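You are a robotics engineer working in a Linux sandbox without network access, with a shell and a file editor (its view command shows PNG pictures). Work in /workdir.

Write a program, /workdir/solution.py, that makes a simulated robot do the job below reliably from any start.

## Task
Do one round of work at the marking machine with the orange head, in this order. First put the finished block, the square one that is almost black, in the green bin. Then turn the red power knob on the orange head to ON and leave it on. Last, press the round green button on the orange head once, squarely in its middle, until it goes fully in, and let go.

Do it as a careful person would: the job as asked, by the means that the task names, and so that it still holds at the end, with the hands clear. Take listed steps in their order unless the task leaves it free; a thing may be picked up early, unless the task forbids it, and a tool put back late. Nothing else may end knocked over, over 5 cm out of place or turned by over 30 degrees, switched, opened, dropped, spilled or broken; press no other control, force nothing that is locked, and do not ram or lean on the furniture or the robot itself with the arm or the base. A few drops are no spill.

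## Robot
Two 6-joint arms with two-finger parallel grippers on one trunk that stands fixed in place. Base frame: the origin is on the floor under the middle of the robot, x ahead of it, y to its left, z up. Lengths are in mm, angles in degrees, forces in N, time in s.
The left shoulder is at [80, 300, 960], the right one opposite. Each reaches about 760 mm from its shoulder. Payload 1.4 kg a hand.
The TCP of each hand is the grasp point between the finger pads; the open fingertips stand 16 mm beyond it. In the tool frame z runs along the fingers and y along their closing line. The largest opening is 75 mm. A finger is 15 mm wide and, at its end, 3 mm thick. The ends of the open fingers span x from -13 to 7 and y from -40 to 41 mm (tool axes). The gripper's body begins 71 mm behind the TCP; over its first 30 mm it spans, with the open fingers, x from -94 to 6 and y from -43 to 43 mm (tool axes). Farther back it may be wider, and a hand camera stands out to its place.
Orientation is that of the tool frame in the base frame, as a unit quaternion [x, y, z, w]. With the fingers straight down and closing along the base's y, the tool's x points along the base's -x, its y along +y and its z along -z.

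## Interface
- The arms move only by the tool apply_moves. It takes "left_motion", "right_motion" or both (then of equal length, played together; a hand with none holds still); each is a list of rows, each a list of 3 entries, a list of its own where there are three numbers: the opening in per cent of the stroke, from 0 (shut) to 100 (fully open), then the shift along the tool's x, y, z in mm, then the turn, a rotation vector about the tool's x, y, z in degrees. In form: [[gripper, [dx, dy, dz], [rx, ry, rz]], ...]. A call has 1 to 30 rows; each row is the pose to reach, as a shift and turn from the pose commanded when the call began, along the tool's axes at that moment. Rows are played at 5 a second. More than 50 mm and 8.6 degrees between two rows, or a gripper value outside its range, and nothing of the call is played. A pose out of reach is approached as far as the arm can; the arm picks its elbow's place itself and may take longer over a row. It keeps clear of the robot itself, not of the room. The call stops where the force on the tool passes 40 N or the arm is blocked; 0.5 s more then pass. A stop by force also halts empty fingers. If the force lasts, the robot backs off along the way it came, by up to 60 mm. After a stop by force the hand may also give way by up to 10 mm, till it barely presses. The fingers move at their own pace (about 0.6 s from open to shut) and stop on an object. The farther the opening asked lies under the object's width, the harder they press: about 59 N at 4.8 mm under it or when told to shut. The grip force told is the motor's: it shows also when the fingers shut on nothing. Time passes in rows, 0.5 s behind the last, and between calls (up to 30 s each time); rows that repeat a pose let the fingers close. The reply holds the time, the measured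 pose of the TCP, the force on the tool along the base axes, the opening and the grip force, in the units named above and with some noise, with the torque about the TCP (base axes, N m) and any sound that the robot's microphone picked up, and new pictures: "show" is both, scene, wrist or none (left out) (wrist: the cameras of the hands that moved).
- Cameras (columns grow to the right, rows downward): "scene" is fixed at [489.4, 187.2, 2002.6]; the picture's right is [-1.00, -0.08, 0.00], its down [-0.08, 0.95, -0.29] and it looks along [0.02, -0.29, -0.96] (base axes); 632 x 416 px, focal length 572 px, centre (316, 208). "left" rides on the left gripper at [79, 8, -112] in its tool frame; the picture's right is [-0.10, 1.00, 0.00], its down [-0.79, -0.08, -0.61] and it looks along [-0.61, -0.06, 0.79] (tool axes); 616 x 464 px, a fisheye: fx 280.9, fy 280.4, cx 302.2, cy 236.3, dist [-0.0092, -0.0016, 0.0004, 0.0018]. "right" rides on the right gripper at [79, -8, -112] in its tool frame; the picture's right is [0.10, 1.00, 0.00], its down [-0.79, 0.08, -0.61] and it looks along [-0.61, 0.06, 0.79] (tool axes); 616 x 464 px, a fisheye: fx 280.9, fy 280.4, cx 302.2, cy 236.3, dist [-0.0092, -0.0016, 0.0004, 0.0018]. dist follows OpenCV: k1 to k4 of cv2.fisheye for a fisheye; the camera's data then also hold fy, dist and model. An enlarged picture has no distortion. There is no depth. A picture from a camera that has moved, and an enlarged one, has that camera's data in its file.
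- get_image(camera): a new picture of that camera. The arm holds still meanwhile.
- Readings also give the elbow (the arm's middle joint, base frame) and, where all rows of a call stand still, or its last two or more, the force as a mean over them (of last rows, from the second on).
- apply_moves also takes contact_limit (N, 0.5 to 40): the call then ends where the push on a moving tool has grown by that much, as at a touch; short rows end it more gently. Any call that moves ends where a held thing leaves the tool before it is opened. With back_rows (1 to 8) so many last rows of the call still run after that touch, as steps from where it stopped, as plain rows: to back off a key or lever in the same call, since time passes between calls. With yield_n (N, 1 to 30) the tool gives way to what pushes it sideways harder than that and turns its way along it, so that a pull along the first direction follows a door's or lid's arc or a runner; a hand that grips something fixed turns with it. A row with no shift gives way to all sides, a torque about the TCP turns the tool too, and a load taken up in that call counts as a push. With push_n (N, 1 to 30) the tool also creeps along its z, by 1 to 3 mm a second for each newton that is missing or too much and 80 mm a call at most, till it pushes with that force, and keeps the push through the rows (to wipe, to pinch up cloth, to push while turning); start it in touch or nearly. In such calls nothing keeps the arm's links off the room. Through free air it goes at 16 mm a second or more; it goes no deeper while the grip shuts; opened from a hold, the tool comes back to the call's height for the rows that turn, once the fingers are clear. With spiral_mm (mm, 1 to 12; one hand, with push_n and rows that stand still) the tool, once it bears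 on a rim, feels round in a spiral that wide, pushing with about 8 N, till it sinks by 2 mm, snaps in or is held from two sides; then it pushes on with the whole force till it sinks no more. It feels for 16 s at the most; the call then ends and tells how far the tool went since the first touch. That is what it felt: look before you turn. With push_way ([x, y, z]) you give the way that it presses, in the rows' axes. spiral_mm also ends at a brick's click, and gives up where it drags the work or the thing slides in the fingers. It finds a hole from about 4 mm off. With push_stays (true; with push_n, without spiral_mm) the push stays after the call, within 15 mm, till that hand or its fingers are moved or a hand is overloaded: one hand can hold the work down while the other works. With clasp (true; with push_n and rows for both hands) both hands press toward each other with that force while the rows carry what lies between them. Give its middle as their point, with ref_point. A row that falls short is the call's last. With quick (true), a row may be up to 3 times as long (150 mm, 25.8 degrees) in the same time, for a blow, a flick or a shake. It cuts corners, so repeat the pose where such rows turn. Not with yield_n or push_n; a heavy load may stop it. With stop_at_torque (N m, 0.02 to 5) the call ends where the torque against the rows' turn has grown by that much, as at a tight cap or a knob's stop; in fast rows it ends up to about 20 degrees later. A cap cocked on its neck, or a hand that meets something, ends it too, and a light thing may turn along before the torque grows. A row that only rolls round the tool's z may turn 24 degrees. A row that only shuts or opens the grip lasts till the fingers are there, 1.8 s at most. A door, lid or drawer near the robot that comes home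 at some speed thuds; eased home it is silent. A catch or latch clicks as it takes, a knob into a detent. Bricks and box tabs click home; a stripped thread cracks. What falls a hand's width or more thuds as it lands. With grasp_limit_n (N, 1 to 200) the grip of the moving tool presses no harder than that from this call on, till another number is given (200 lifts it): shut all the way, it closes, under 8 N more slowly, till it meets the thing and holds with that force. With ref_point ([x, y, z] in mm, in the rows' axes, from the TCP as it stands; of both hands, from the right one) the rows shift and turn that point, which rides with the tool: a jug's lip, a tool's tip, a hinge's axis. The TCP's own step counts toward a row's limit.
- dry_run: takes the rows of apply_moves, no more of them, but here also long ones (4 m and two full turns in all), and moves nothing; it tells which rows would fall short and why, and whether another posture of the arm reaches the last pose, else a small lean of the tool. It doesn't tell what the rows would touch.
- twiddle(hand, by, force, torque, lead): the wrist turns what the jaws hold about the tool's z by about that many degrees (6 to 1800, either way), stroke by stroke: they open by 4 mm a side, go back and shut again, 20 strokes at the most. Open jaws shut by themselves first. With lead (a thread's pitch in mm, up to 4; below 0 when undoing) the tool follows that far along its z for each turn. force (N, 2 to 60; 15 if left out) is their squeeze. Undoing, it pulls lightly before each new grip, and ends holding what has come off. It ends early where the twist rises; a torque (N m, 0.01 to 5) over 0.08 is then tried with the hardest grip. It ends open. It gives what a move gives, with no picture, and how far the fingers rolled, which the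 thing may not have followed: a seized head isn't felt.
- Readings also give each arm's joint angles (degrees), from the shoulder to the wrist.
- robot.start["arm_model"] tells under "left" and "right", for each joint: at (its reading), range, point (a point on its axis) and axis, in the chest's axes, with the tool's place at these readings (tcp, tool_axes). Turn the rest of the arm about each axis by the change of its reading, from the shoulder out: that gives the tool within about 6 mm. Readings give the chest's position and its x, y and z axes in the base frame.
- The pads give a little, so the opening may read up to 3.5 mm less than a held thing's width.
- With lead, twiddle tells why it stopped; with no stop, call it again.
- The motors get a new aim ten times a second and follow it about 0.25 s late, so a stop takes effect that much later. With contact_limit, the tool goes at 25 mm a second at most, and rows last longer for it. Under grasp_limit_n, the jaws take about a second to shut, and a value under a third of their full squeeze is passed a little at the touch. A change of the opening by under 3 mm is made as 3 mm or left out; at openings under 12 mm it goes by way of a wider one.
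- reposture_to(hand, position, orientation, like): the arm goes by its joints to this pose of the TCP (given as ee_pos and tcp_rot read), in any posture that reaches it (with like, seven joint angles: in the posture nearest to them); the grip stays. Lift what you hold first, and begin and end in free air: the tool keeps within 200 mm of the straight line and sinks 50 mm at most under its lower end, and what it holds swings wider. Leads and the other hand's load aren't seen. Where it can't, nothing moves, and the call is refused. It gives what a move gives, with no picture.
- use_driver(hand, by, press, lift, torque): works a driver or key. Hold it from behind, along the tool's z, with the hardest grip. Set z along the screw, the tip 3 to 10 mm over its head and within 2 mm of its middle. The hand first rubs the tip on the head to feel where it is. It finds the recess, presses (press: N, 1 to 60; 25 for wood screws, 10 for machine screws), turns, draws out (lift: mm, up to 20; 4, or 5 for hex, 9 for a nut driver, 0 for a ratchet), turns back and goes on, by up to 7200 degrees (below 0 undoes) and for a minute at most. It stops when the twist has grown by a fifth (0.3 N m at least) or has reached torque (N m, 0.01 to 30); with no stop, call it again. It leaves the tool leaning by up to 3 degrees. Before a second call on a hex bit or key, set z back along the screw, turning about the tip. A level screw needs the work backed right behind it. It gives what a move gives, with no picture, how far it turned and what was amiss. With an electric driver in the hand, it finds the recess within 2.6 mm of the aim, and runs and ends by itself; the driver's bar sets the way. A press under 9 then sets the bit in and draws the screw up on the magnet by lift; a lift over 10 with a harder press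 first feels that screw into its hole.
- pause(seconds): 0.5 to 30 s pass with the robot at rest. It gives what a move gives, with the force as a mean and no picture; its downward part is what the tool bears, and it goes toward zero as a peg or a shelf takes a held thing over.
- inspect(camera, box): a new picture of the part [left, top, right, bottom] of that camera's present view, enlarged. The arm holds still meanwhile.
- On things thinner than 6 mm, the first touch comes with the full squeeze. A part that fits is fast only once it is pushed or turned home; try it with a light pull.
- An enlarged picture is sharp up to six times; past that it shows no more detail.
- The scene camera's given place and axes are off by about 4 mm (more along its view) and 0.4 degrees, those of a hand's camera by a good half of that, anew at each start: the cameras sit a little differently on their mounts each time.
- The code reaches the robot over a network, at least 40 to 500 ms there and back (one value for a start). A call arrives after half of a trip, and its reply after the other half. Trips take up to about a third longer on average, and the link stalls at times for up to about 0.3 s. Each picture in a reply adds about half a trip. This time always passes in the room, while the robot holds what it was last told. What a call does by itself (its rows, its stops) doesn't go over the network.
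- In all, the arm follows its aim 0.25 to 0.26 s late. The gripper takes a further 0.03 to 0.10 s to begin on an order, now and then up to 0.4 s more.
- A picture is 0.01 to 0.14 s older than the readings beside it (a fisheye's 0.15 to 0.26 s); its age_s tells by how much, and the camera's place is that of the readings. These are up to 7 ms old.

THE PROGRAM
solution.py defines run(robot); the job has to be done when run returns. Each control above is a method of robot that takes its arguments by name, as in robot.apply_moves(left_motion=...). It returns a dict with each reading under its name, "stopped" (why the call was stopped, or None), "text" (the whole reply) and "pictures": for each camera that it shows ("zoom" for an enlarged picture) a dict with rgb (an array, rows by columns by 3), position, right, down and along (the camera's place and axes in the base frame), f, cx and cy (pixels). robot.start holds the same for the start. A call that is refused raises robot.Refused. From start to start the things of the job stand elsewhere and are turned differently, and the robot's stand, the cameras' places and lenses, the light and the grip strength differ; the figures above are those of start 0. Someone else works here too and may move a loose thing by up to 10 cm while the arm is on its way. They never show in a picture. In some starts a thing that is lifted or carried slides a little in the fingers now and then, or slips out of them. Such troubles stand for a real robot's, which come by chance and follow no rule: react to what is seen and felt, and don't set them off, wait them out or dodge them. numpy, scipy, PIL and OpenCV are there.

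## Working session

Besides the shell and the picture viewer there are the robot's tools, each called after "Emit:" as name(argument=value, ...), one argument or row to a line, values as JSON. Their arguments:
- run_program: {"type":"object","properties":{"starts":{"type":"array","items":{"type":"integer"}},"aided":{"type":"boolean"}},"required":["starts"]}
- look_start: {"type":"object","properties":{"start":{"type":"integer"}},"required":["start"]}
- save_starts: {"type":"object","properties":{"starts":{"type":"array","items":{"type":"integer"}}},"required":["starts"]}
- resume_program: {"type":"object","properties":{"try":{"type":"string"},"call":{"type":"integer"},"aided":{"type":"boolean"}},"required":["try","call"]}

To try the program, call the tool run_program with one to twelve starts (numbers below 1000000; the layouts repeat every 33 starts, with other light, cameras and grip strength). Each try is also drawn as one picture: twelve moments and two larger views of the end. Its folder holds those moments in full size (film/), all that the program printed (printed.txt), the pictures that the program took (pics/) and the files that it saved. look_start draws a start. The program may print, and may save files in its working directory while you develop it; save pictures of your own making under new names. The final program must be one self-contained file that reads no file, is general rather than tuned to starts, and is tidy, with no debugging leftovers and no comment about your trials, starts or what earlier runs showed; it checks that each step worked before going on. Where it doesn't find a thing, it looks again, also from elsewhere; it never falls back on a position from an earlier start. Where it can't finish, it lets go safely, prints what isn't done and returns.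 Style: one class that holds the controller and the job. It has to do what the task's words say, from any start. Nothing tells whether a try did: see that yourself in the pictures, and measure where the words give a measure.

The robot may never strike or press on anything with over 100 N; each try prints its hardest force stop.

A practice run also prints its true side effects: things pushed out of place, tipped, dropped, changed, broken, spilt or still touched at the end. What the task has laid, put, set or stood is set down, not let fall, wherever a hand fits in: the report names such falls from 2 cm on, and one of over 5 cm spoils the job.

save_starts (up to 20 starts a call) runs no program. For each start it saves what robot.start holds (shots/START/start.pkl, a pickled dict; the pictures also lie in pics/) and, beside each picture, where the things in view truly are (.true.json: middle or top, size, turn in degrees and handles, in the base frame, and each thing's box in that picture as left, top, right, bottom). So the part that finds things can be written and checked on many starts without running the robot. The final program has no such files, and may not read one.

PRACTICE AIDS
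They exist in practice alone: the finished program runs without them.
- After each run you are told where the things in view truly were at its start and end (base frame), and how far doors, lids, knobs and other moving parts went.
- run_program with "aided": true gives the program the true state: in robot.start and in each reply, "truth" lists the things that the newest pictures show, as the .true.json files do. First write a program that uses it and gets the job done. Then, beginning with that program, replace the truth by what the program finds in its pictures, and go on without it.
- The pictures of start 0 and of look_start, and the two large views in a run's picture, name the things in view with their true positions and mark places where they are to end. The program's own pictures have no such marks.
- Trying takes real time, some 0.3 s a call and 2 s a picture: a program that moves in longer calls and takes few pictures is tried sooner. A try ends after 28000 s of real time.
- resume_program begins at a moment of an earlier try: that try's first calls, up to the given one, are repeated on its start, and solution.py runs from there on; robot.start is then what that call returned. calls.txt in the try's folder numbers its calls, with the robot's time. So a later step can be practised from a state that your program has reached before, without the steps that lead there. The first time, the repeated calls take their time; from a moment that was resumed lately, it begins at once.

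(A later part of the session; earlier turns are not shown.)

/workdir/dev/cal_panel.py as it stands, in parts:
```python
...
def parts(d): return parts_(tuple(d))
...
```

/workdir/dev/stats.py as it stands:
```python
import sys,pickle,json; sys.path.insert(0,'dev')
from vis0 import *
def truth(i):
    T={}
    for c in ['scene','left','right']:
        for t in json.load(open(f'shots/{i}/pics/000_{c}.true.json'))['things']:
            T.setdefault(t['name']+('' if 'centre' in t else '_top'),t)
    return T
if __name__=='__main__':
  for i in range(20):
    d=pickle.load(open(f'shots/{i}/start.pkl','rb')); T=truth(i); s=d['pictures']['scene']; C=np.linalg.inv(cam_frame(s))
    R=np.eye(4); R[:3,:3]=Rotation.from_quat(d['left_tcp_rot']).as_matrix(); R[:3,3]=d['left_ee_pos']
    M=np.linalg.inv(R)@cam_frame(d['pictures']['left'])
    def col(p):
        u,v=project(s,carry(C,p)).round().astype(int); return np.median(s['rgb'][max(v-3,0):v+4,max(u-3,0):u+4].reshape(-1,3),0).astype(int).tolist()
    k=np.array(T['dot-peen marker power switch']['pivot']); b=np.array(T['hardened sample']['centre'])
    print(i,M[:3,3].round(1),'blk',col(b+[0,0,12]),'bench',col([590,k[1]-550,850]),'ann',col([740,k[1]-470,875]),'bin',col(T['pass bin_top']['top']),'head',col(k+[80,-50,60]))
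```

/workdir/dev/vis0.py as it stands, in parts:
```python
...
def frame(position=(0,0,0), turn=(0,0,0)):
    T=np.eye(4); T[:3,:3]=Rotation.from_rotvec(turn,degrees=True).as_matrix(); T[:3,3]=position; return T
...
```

```bash
cd /workdir; mkdir -p src; cat > src/a_geom.py <<'E'
"""One round at the marking machine: block into the bin, power knob to ON, press the button.

The scene camera tells roughly where things are. The arm's readings are off by several degrees,
so close to each thing its outline is fitted in the hand camera's picture, which tells where the
hand truly is. Lengths are in mm and angles in degrees; a pose is a 4 x 4 matrix.
"""
from functools import lru_cache
from itertools import product
from types import SimpleNamespace

import cv2
import numpy as np
from numpy.linalg import inv, norm
from scipy.ndimage import map_coordinates
from scipy.optimize import least_squares
from scipy.spatial import ConvexHull
from scipy.spatial.transform import Rotation


# Poses

def pose_of(position=(0, 0, 0), turn=(0, 0, 0)):
    pose = np.eye(4)
    pose[:3, :3] = Rotation.from_rotvec(turn, degrees=True).as_matrix()
    pose[:3, 3] = position
    return pose


def turn_of(pose):
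    return Rotation.from_matrix(pose[:3, :3]).as_rotvec(degrees=True)


def heading_of(vector):
    return np.degrees(np.arctan2(vector[1], vector[0]))


def apply(pose, points):
    return np.asarray(points, float) @ pose[:3, :3].T + pose[:3, 3]


def nudged(pose, change):
    """The pose shifted by change[:3] and turned about its own origin by change[3:], in base axes."""
    result = pose_of(pose[:3, 3] + change[:3], change[3:])
    result[:3, :3] = result[:3, :3] @ pose[:3, :3]
    return result


def change_between(start, end):
    return np.concatenate([end[:3, 3] - start[:3, 3], turn_of(end @ inv(start))])


def shifted(pose, shift):
    return pose_of(shift) @ pose


def tool_pose(position, tilt, heading=0.0):
    """Fingers closing level, leaning by tilt from straight down toward the heading."""
    return pose_of(position, (0, 0, heading)) @ pose_of(turn=(0, 180 - tilt, 0))


# Shapes: each is a list of convex solids

def solid(corners):
    corners = np.array(corners, float)
    hull = ConvexHull(corners)
    edges = [(*np.delete(hull.simplices[face], k), face, other)
             for face, others in enumerate(hull.neighbors) for k, other in enumerate(others)
             if face < other and hull.equations[face, :3] @ hull.equations[other, :3] < 0.9999]
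    return SimpleNamespace(corners=corners, planes=hull.equations, edges=np.array(edges))


def box(xs, ys, zs):
    return solid(list(product(xs, ys, zs)))


def rounded_box(xs, ys, zs, radius):
    ways = np.array([way for way in product((0, 1), repeat=3) if any(way)], float)
    inset = radius * (1 - ways / norm(ways, axis=1, keepdims=True))
    return solid(np.vstack([corner + inset * inward for corner, inward
                            in zip(product(xs, ys, zs), product((1, -1), repeat=3))]))


def prism(profile, ys):
    return solid([(x, y, z) for x, z in profile for y in ys])


def disc(xs, y, z, radius):
    angles = np.linspace(0, 2 * np.pi, 24, endpoint=False)
    return solid([(x, y + radius * np.cos(a), z + radius * np.sin(a)) for x in xs for a in angles])


def placed(pose, shape):
    back = inv(pose)
    return [SimpleNamespace(corners=apply(pose, s.corners), planes=s.planes @ back, edges=s.edges)
            for s in shape]


def corners_of(shape):
    return np.vstack([s.corners for s in shape])


def edge_points(shape, spacing=5.0):
    return np.vstack([np.linspace(a, b, int(norm(b - a) / spacing) + 2)
                      for s in shape for a, b in s.corners[s.edges[:, :2]]])


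def clearance(points, shape):
    """A lower bound of the points' distance from the shape; below zero inside it."""
    return min((points @ s.planes[:, :3].T + s.planes[:, 3]).max(axis=1).min() for s in shape)


BENCH_HEIGHT = 850.0  # nominal: the fits start from it

# The block, about its middle.
BLOCK_WIDTH, BLOCK_HEIGHT = 50.0, 25.0
BLOCK = [box((-25, 25), (-25, 25), (-12.5, 12.5))]

# The bin, about the middle of its foot; x points to its low front.
BIN_FLOOR, BIN_RIM = 2.5, 90.0
BIN_SIDE = [(-135, 0), (-135, 90), (78, 90), (135, 48), (105, 0)]
BIN_SIDES = [prism(BIN_SIDE, (-90, -87)), prism(BIN_SIDE, (87, 90)),
             box((-135, 78), (-93, -80), (86, 90)), box((-135, 78), (80, 93), (86, 90))]
BIN = BIN_SIDES + [prism([(-135, 0), (-135, 90), (135, 48), (105, 0)], (-90, 90))]
BIN_WALLS = BIN_SIDES + [box((-135, -132), (-90, 90), (0, 90)),
                         prism([(102, 0), (105, 0), (135, 48), (132, 48)], (-90, 90))]

# The machine, about the foot of the knob; x points into the head.
KNOB_ABOVE_BENCH = 240.0
KNOB_TOP, KNOB_BAR_WIDTH, KNOB_DOT_RADIUS, KNOB_ON = -32.5, 10.5, 13.0, 90.0
BUTTON_FACE, BUTTON_STROKE = np.array([-14.0, -100.0, -10.0]), 5.0
HEAD = [rounded_box((0, 220), (-150, 50), (-90, 60), 13.5)]
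BASE_PLATE = [box((-110, 250), (-200, 100), (-240, -210))]
PANEL = {"orange": HEAD,
         "yellow": [box((-0.6, 0), (-45.2, 45.2), (-45.2, 45.2))],
         "green": [disc((BUTTON_FACE[0], -4), *BUTTON_FACE[1:], 12)]}

# The hand, about the TCP, and the arm.
FULL_GAP = 75.0
FINGER_END = np.array([-4.0, 0.0, 16.0])
FINGER_SECTIONS = [(16, -10, 2, 3), (-8, -35, 3, 6), (-45, -66, 4, 24), (-66, -94, 5, 30)]
HAND_BODY = [box((-94, 6), (-43, 43), (-88, -66)), box((-90, -10), (-34, 34), (-205, -88))]
WRIST_IN_TOOL, WRIST_LINK, SHOULDER_OFFSET = np.array([-44.3, 0.0, -166.0]), 74.0, 20.0
LONGEST_STRETCH = 512.5


@lru_cache(maxsize=None)
def fingers(gap):
    """Both fingertips, then the rest of both fingers; a section is z, x from, x to, thickness."""
    return [solid([(x, side * (gap / 2 + y), z) for z, x0, x1, thickness in sections
                   for x in (x0, x1) for y in (0, thickness)])
            for sections in (FINGER_SECTIONS[:2], FINGER_SECTIONS[1:]) for side in (-1, 1)]


E
cat > src/b_vision.py <<'E'
# Pictures

def camera_pose(picture):
    pose = pose_of(picture["position"])
    axes = np.array([picture["right"], picture["down"], picture["along"]])
    pose[:3, :3] = Rotation.from_matrix(axes.T).as_matrix()
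    return pose


def lens_factor(picture, angle):
    return np.polyval([*picture["dist"][::-1], 1.0], angle ** 2)


def project(picture, points):
    """The pixels of points that are given in the camera's frame."""
    if picture.get("model") == "fisheye":
        off_axis = np.maximum(norm(points[..., :2], axis=-1), 1e-9)
        angle = np.arctan2(off_axis, points[..., 2])
        scale = angle * lens_factor(picture, angle) / off_axis
    else:
        scale = 1 / np.maximum(points[..., 2], 1e-3)
    focal = (picture["f"], picture.get("fy", picture["f"]))
    return points[..., :2] * scale[..., None] * focal + (picture["cx"], picture["cy"])


def rays(picture, pixels):
    """The directions of pixels in the camera's frame."""
    focal = (picture["f"], picture.get("fy", picture["f"]))
    flat = (np.asarray(pixels, float) - (picture["cx"], picture["cy"])) / focal
    ahead = np.ones(flat.shape[:-1])
    if picture.get("model") == "fisheye":
        angle = radius = np.maximum(norm(flat, axis=-1), 1e-9)
        for _ in range(4):
            angle = radius / lens_factor(picture, angle)
        ahead = radius / np.tan(angle)
    return np.concatenate([flat, ahead[..., None]], axis=-1)


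def on_level(picture, pixels, height):
    """Where the pixels' rays meet a level plane, in the base frame."""
    eye, ways = picture["pose"][:3, 3], rays(picture, pixels) @ picture["pose"][:3, :3].T
    return eye + ways * (height - eye[2]) / np.minimum(ways[..., 2:], -1e-3)


def pixels_of(picture, points):
    return project(picture, apply(inv(picture["pose"]), points))


def sample(image, pixels):
    return map_coordinates(image, [pixels[..., 1], pixels[..., 0]], order=1, mode="nearest")


def colour_map(picture, colour):
    """An image that is high where the picture has that colour, whatever the light."""
    red, green, blue = cv2.split(cv2.GaussianBlur(picture["rgb"].astype(np.float32), (0, 0), 0.6))
    if colour == "green":
        return ((green - np.maximum(red, blue)) / (green + 20)).clip(0.03, 0.35)
    if colour == "yellow":
        return (green - blue) / (np.maximum(red, green) + 20)
    if colour == "orange":
        return (red - blue) / (red + 20) * (8 * (red - green) / (red + 20) + 1).clip(0, 1)
    if colour == "white":
        return blue / (red + 20)
    return -0.5 * np.log(np.maximum(np.maximum(red, green), blue) + 40)


def largest_patch(mask):
    count, labels, stats, _ = cv2.connectedComponentsWithStats(mask.astype(np.uint8))
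    if count < 2:
        return np.empty((0, 2))
    return np.argwhere(labels == 1 + stats[1:, cv2.CC_STAT_AREA].argmax())[:, ::-1]


def covered(shape, ways):
    """Which rays from the origin meet the shape."""
    hit = np.zeros(len(ways), bool)
    for s in shape:
        slope = ways @ s.planes[:, :3].T
        depth = -s.planes[:, 3] / np.where(slope == 0, 1e-12, slope)
        hit |= np.where(slope < 0, depth, 0).max(axis=1) < np.where(slope >= 0, depth, np.inf).min(axis=1)
    return hit


def outline(picture, shape, pose, hidden=(), spacing=3.0):
    """The visible outline of a shape at a pose in the camera's frame: its points in the shape's
    frame, their pixels and the outward normals there. What may hide it is in the camera's frame."""
    shape = placed(pose, shape)
    points, outward = [np.empty((0, 3))], [np.empty((0, 3))]
    for s in shape:
        facing = s.planes[:, 3] > 0
        for ends in s.corners[s.edges[facing[s.edges[:, 2]] != facing[s.edges[:, 3]], :2]]:
            count = int(min(norm(np.diff(project(picture, ends), axis=0)) / spacing + 0.7, 200))
            points.append(ends[0] + np.outer((np.arange(count) + 0.5) / max(count, 1), ends[1] - ends[0]))
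            across = np.cross(*ends)
            outward.append(np.tile(across * -np.sign(across @ s.corners.mean(axis=0)), (count, 1)))
    points, outward = np.vstack(points), np.vstack(outward)
    pixels = project(picture, points)
    normals = project(picture, points + 0.05 * outward / norm(outward, axis=1, keepdims=True)) - pixels
    along = np.cross(points, outward)
    along = project(picture, points + 0.05 * along / norm(along, axis=1, keepdims=True)) - pixels
    normals -= along * ((normals * along).sum(axis=1) / (along ** 2).sum(axis=1))[:, None]
    normals /= norm(normals, axis=1, keepdims=True)
    size = np.array(picture["rgb"].shape[1::-1])
    seen = ((pixels > 4) & (pixels < size - 5)).all(axis=1) & (points[:, 2] > 0.5 * norm(points, axis=1))
    seen &= ~covered([*shape, *hidden], rays(picture, pixels + 0.3 * normals))
    seen &= ~covered(hidden, rays(picture, pixels + 4 * normals))
    return apply(inv(pose), points[seen]), pixels[seen], normals[seen]


def best_shift(images, outlines, slack):
    """The shift in pixels that lays the outlines best on the images' edges."""
    step = max(1.5, slack / 20)
    line = np.arange(-np.ceil(slack / step), np.ceil(slack / step) + 1) * step
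    shifts = np.array(list(product(line, line)))
    score = np.zeros(len(shifts))
    for image, (_, pixels, normals) in zip(images, outlines):
        if len(pixels):
            some = slice(None, None, len(pixels) // 80 + 1)
            smooth = cv2.GaussianBlur(image, (0, 0), step)
            spots, across = pixels[some] + shifts[:, None], 1.5 * step * normals[some]
            contrast = sample(smooth, spots - across) - sample(smooth, spots + across)
            score += np.tanh(contrast / 0.2).mean(axis=1) * np.sqrt(len(pixels))
    return shifts[(score * (1 - 0.15 * (norm(shifts, axis=1) / slack) ** 2)).argmax()]


def find_edges(image, pixels, normals, reach):
    """How far along each normal the image steps down, and whether there is such a step."""
    offsets = np.arange(-np.ceil(reach) - 3, np.ceil(reach) + 3.1, 0.5)
    profiles = sample(image, pixels[:, None] + offsets[:, None] * normals[:, None])
    kernel = np.array([0.5, 1, 1, 0.7, 0, -0.7, -1, -1, -0.5]) / 3.2
    steps = np.lib.stride_tricks.sliding_window_view(profiles, len(kernel), axis=1) @ kernel
    offsets = offsets[4:-4]
    best = (steps * (1 - 0.5 * (offsets / offsets[-1]) ** 2))[:, 1:-1].argmax(axis=1) + 1
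    before, peak, after = (steps[np.arange(len(best)), best + k] for k in (-1, 0, 1))
    between = (0.5 * (before - after) / np.minimum(before - 2 * peak + after, -1e-9)).clip(-1, 1)
    return offsets[best] + 0.5 * between, (peak > 0.06) & (peak >= np.maximum(before, after))


def fit_outline(picture, parts, pose_at, spread, slack, hidden=()):
    """Fits the parts (colour: shape), which lie at pose_at(change) in the camera's frame.

    spread is how large each of the change's six numbers may well be, slack how many pixels the
    outline may be off. Returns the change and the share of the outline that lies on an edge.
    """
    images = [colour_map(picture, colour) for colour in parts]
    spread, scaled, share = np.array(spread, float), np.zeros(6), 0.0
    for reach in (None, min(slack, 14), min(slack, 7), 4, 3, 3):
        outlines = [outline(picture, shape, pose_at(scaled * spread), hidden) for shape in parts.values()]
        points, pixels, normals = map(np.vstack, zip(*outlines))
        if len(points) < 12:
            return scaled * spread, 0.0
        if reach is None:
            offsets, found = normals @ best_shift(images, outlines, slack), np.ones(len(points), bool)
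        else:
            offsets, found = map(np.concatenate, zip(*[find_edges(image, *line[1:], reach)
                                                       for image, line in zip(images, outlines)]))
        edges = pixels + offsets[:, None] * normals
        tolerance = max(0.7, (reach or slack) / 4)

        def misses(guess):
            return ((project(picture, apply(pose_at(guess * spread), points)) - edges) * normals).sum(axis=1)

        def residuals(guess):
            miss = misses(guess)[found] / tolerance
            weight = min(1.0, np.sqrt(60 / len(points))) * (5 if reach is None else 1)
            return np.concatenate([weight * np.sign(miss) * np.sqrt(np.log1p(miss ** 2)), guess])

        scaled = least_squares(residuals, scaled, max_nfev=15).x
        share = np.mean(found & (abs(misses(scaled)) < 1.2))
    return scaled * spread, share


def fit_standing(picture, parts, guess, spread, slack, hidden=()):
    """Fits the pose of an upright thing; spread is for its place, height and heading, slack in mm."""
    view = inv(picture["pose"])
    place, height, heading = spread
    slack *= picture["f"] / norm(apply(view, guess[:3, 3]))
    change, share = fit_outline(picture, parts, lambda change: view @ nudged(guess, change),
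                                (place, place, height, 0, 0, heading), slack, placed(view, hidden))
    return nudged(guess, change), share


def rectangle_guesses(picture, pixels, height):
    """The middle of a patch as it lies on a level plane, and the headings of its four sides."""
    middle, _, angle = cv2.minAreaRect(on_level(picture, pixels, height)[:, :2].astype(np.float32))
    return np.array(middle), angle + np.arange(4) * 90.0


def dark_spots(picture, height, around, span, count=6):
    """The places on a level plane that look most like a dark block on a light ground."""
    cell = 3.0
    line = np.arange(-span, span, cell)
    grid = np.stack([*np.meshgrid(around[0] + line, around[1] + line), np.full((len(line),) * 2, height)], -1)
    pixels = pixels_of(picture, grid)
    dark = sample(colour_map(picture, "dark") - colour_map(picture, "green"), pixels)
    core = cv2.blur(dark, (11, 11))
    ring = [np.roll(cv2.blur(dark, (5, 5)), np.round(16 * np.array([np.cos(a), np.sin(a)])).astype(int), (0, 1))
            for a in np.linspace(0, 2 * np.pi, 12, endpoint=False)]
    contrast = core - np.percentile(ring, 60, axis=0)
    inside = ((pixels > 0) & (pixels < picture["rgb"].shape[1::-1])).all(axis=-1)
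    peaks = inside & (contrast > 0.12) & (contrast == cv2.dilate(contrast, np.ones((19, 19))))
    return grid[peaks][np.argsort(-contrast[peaks])][:count]


def darkness(picture, pose):
    """The brightness of a block at that pose, as a share of that of the ground around it."""
    _, pixels, normals = outline(picture, BLOCK, inv(picture["pose"]) @ pose)
    middle = pixels_of(picture, pose[:3, 3])
    grey = picture["rgb"].astype(np.float32).mean(axis=2)
    inner = sample(grey, middle + 0.6 * (pixels - middle))
    outer = sample(grey, middle + 1.7 * (pixels - middle))
    return np.median(inner) / max(np.percentile(outer, 70), 1.0)


def knob_angle(picture, machine):
    """The knob's angle by the white dot on its bar, or None where the dot isn't seen."""
    angles = np.arange(-40.0, 131.0)
    ways = np.stack([0 * angles, -np.sin(np.radians(angles)), np.cos(np.radians(angles))], axis=1)
    white = colour_map(picture, "white")
    arc = np.mean([sample(white, pixels_of(picture, apply(machine, ways * radius + (KNOB_TOP, 0, 0))))
                   for radius in KNOB_DOT_RADIUS + np.arange(-2, 3)], axis=0)
    arc -= np.median(arc)
    peak = arc.argmax()
    dot = (arc > arc[peak] / 2) & (abs(angles - angles[peak]) < 20)
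    return np.average(angles[dot], weights=arc[dot]) if arc[peak] > 0.15 else None


E
cat > dev/t_scene.py <<'E'
import sys,pickle,json,time; sys.path.insert(0,'dev')
from stats import truth
exec(open('src/a_geom.py').read()+open('src/b_vision.py').read())
np.set_printoptions(suppress=True,precision=1,linewidth=200)
for i in range(20):
    d=pickle.load(open(f'shots/{i}/start.pkl','rb')); T=truth(i); s=d['pictures']['scene']; s['pose']=camera_pose(s)
    t0=time.time()
    mask=cv2.morphologyEx((colour_map(s,'orange')>0.55).astype(np.uint8),cv2.MORPH_OPEN,np.ones((5,5)))
    mid,hs=rectangle_guesses(s,largest_patch(mask),BENCH_HEIGHT+280)
    h=min(hs,key=lambda h:abs((h-heading_of(mid)+180)%360-180))
    g=pose_of((*mid,BENCH_HEIGHT+240),(0,0,h))@pose_of((-110,50,0))
    M,sh=fit_standing(s,{'orange':HEAD},g,(40,15,15),70)
    out=f"{i} head {M[:3,3]-T['dot-peen marker power switch']['pivot']} {heading_of(M[:3,0]):.1f} {sh:.2f} (g{h%360:.0f})"
    mid,hs=rectangle_guesses(s,largest_patch(colour_map(s,'green')>0.24),BENCH_HEIGHT+55)
    R=[fit_standing(s,{'green':BIN},pose_of((*mid,BENCH_HEIGHT),(0,0,h)),(30,12,10),40,placed(M,HEAD)) for h in hs]
    R.sort(key=lambda r:-r[1]); B=R[0][0]
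    out+=f" bin {B[:3,3]-T['pass bin_top']['top']+[0,0,2]} {(heading_of(B[:3,0])-T['pass bin_top']['yaw']+90+180)%360-180:.1f} {R[0][1]:.2f} {R[1][1]:.2f}"
    C=[]
    for p in dark_spots(s,BENCH_HEIGHT+15,(600,-150),420):
        b,sh=max((fit_standing(s,{'dark':BLOCK},pose_of((*p[:2],862.5),(0,0,h)),(15,3,25),12) for h in (0,30,60)),key=lambda r:r[1])
        C.append((b[:2,3]-T['hardened sample']['centre'][:2],sh,darkness(s,b),(heading_of(b[:3,0])-T['hardened sample']['yaw']+45)%90-45))
    print(out,'%.1fs'%(time.time()-t0)); print('     ',' | '.join(f"{c[0].round()} {c[1]:.2f} d{c[2]:.2f} {c[3]:.0f}" for c in C[:4]))
E
python3 dev/t_scene.py
```

```text
0 head [ -3.3  -8.5 -21.8] 0.3 0.63 (g360) bin [-5.7 -6.  -9.3] 0.1 0.91 0.58 1.1s
      [-7. -2.] 0.94 d0.23 -1 | [-370.  384.] 0.22 d0.28 35 | [106.  -1.] 0.38 d0.12 -8 | [123. 173.] 0.29 d0.74 34
1 head [-1.3 -8.2  4.3] -0.1 0.83 (g0) bin [ -0.8 -10.1   9.4] 0.0 0.83 0.60 1.0s
      [ -1. -12.] 0.77 d0.29 -1 | [-395.  101.] 0.41 d0.21 0 | [-395. -117.] 0.50 d0.48 2 | [-253. -194.] 0.50 d0.38 1
2 head [0.7 1.2 4.6] -0.1 0.75 (g360) bin [-0.1  0.7  5.5] -0.1 0.78 0.57 1.1s
      [-365.   68.] 0.30 d0.17 3 | [ 19. -10.] 0.58 d0.32 1 | [ 160. -181.] 0.46 d0.69 33 | [ 102. -116.] 0.50 d0.13 33
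3 head [-4.   6.6  1.2] -0.0 0.77 (g0) bin [-2.1  3.8 -6. ] -0.0 0.92 0.61 1.1s
      [-3.  6.] 0.87 d0.32 0 | [ 218. -266.] 0.42 d0.46 -27 | [-251. -399.] 0.56 d0.35 -41 | [-329.   53.] 0.32 d0.24 -27
4 head [-3.5  0.1 -7.3] -0.5 0.93 (g359) bin [-5.5 -3.5 -7.5] -0.5 0.94 0.63 1.1s
      [-6.  0.] 0.83 d0.23 0 | [-330. -485.] 0.19 d0.59 -37 | [ -97. -493.] 0.57 d0.23 -10 | [ -20. -413.] 0.40 d0.33 2
5 head [-5.7  4.4  0.4] -0.2 0.92 (g360) bin [-3.8 -0.5 -3.3] -0.1 0.83 0.54 1.1s
      [-5.  0.] 0.96 d0.19 -0 | [-366. -338.] 0.40 d0.38 8 | [ -91. -229.] 0.50 d0.38 -2 | [-151. -306.] 0.50 d0.33 2
6 head [-8.1  2.7  4.5] 0.5 0.80 (g0) bin [-1.2 -0.1 -2.6] 0.6 0.88 0.63 1.1s
      [-2. -3.] 0.94 d0.21 1 | [-387.  380.] 0.29 d0.30 -1 | [-122. -275.] 0.39 d0.33 -12 | [168. -55.] 0.68 d0.50 -2
7 head [ 2.2 -2.5 -6.2] 0.1 0.84 (g0) bin [ 4.6 -6.2 -5.8] 0.3 0.88 0.55 1.1s
      [ 3. -4.] 0.68 d0.24 -0 | [ -77. -479.] 0.40 d0.36 14 | [-335.  115.] 0.31 d0.29 -4 | [-59. 289.] 0.54 d0.35 -2
8 head [-13.4   8.   -1.1] -0.1 0.79 (g359) bin [-13.6   5.4  -4.1] 0.2 0.70 0.50 1.0s
      [-347.   50.] 0.38 d0.19 35 | [ 2. -5.] 0.50 d0.32 -1 | [ 199. -222.] 0.41 d0.63 35 | [-348.  -13.] 0.42 d0.23 34
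9 head [-11.4   4.8  -4.9] -0.0 0.71 (g360) bin [-11.    6.3 -10.2] -0.3 0.90 0.63 1.0s
      [-387.   99.] 0.32 d0.16 -8 | [-12.   3.] 0.71 d0.29 0 | [-258.  -30.] 0.44 d0.25 29 | [114. -97.] 0.26 d0.49 30
10 head [-0.7 -7.8  1.9] -0.0 0.85 (g360) bin [  1.1 -11.3   0.6] -0.4 0.95 0.58 1.0s
      [  1. -11.] 1.00 d0.18 -1 | [  -7. -274.] 0.53 d0.37 -28 | [-28. 487.] 0.65 d0.32 -30 | [235.  95.] 0.41 d0.62 21
11 head [ 3.6 -3.9 -0.3] -0.3 0.84 (g360) bin [ 3. -6. -1.] -0.1 0.74 0.67 1.0s
      [ 2. -5.] 0.84 d0.27 0 | [-390.  520.] 0.25 d0.41 -27 | [-354.  231.] 0.39 d0.19 -27 | [192. -67.] 0.46 d0.72 -29
12 head [-7.1 -7.2  2.7] 0.1 0.68 (g0) bin [ -2.2 -12.3  -4.5] 0.5 0.84 0.61 1.0s
      [ -4. -12.] 0.95 d0.26 0 | [-351.   98.] 0.33 d0.26 42 | [ 199. -233.] 0.47 d0.47 41 | [-40. 318.] 0.47 d0.49 41
13 head [ 5.2  1.6 -8. ] -0.4 0.75 (g0) bin [ 3.7 -0.7 -7. ] -0.1 0.62 0.53 1.0s
      [-356.   36.] 0.42 d0.18 -15 | [10. -3.] 0.37 d0.27 19 | [ 187. -180.] 0.35 d0.64 -16 | [ 139. -115.] 0.66 d0.20 -17
14 head [ 9.7 -5.1 -3.8] -0.2 0.89 (g0) bin [11.2 -8.4  0.8] -0.3 0.91 0.64 1.0s
      [11. -7.] 1.00 d0.24 0 | [-17. 393.] 0.57 d0.24 -31 | [ 200. -137.] 0.35 d0.30 -33 | [-339. -370.] 0.34 d0.73 36
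15 head [-5.3 -0.9 -5.7] -0.4 0.78 (g360) bin [-6.8 -2.6 -7.6] -0.6 0.88 0.50 1.0s
      [-7. -1.] 0.73 d0.29 -1 | [-331.  185.] 0.45 d0.21 26 | [-331.  118.] 0.43 d0.25 34 | [ 213. -113.] 0.50 d0.54 35
16 head [12.5  3.8 -9. ] 0.0 0.84 (g360) bin [14.6  1.4 -7. ] 0.6 0.83 0.52 1.0s
      [13.  3.] 0.93 d0.21 -0 | [ -47. -173.] 0.38 d0.40 -2 | [156. -43.] 0.38 d0.36 -11 | [-117.  416.] 0.38 d0.33 -12
17 head [ 5.2  3.3 -6.3] -0.7 0.88 (g360) bin [ 3.  -0.6 -2.3] -0.8 0.94 0.67 1.0s
      [3. 2.] 0.85 d0.24 0 | [-326.  162.] 0.32 d0.25 -1 | [ 166. -106.] 0.47 d0.16 1 | [-51. 410.] 0.59 d0.27 -5
18 head [12.5 53.9  2.5] -26.0 0.12 (g326) bin [ 3.2 -0.3 -1.2] -0.0 0.90 0.62 1.0s
      [ 2. -0.] 0.94 d0.24 -0 | [-374.  479.] 0.24 d0.95 -29 | [-374.  276.] 0.31 d0.22 -29 | [-283. -125.] 0.41 d0.73 -4
19 head [ 7.4 -3.3 11. ] -0.2 0.81 (g1) bin [ 9.8 -5.3  7.8] 0.2 0.92 0.62 1.0s
      [-364.  -42.] 0.22 d0.24 7 | [-366.  515.] 0.26 d0.72 7 | [-363. -115.] 0.30 d0.20 -24 | [-364.   43.] 0.25 d0.47 7
```

```bash
cd /workdir; cat > dev/crop.py <<'E'
import sys,pickle,json,time; sys.path.insert(0,'dev')
from stats import truth
exec(open('src/a_geom.py').read()+open('src/b_vision.py').read())
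ims=[]
for i in (2,8,13,7,9,15):
    d=pickle.load(open(f'shots/{i}/start.pkl','rb')); T=truth(i); s=d['pictures']['scene']; s['pose']=camera_pose(s)
    u,v=pixels_of(s,np.array(T['hardened sample']['centre'])).round().astype(int)
    im=s['rgb'][v-30:v+30,u-30:u+30,::-1]
    ims.append(cv2.resize((255*(im/255.)**.6).astype(np.uint8),None,fx=4,fy=4,interpolation=cv2.INTER_CUBIC))
cv2.imwrite('tmp/a.png',np.hstack(ims))
E
python3 dev/crop.py
```

```text
(no output)
```

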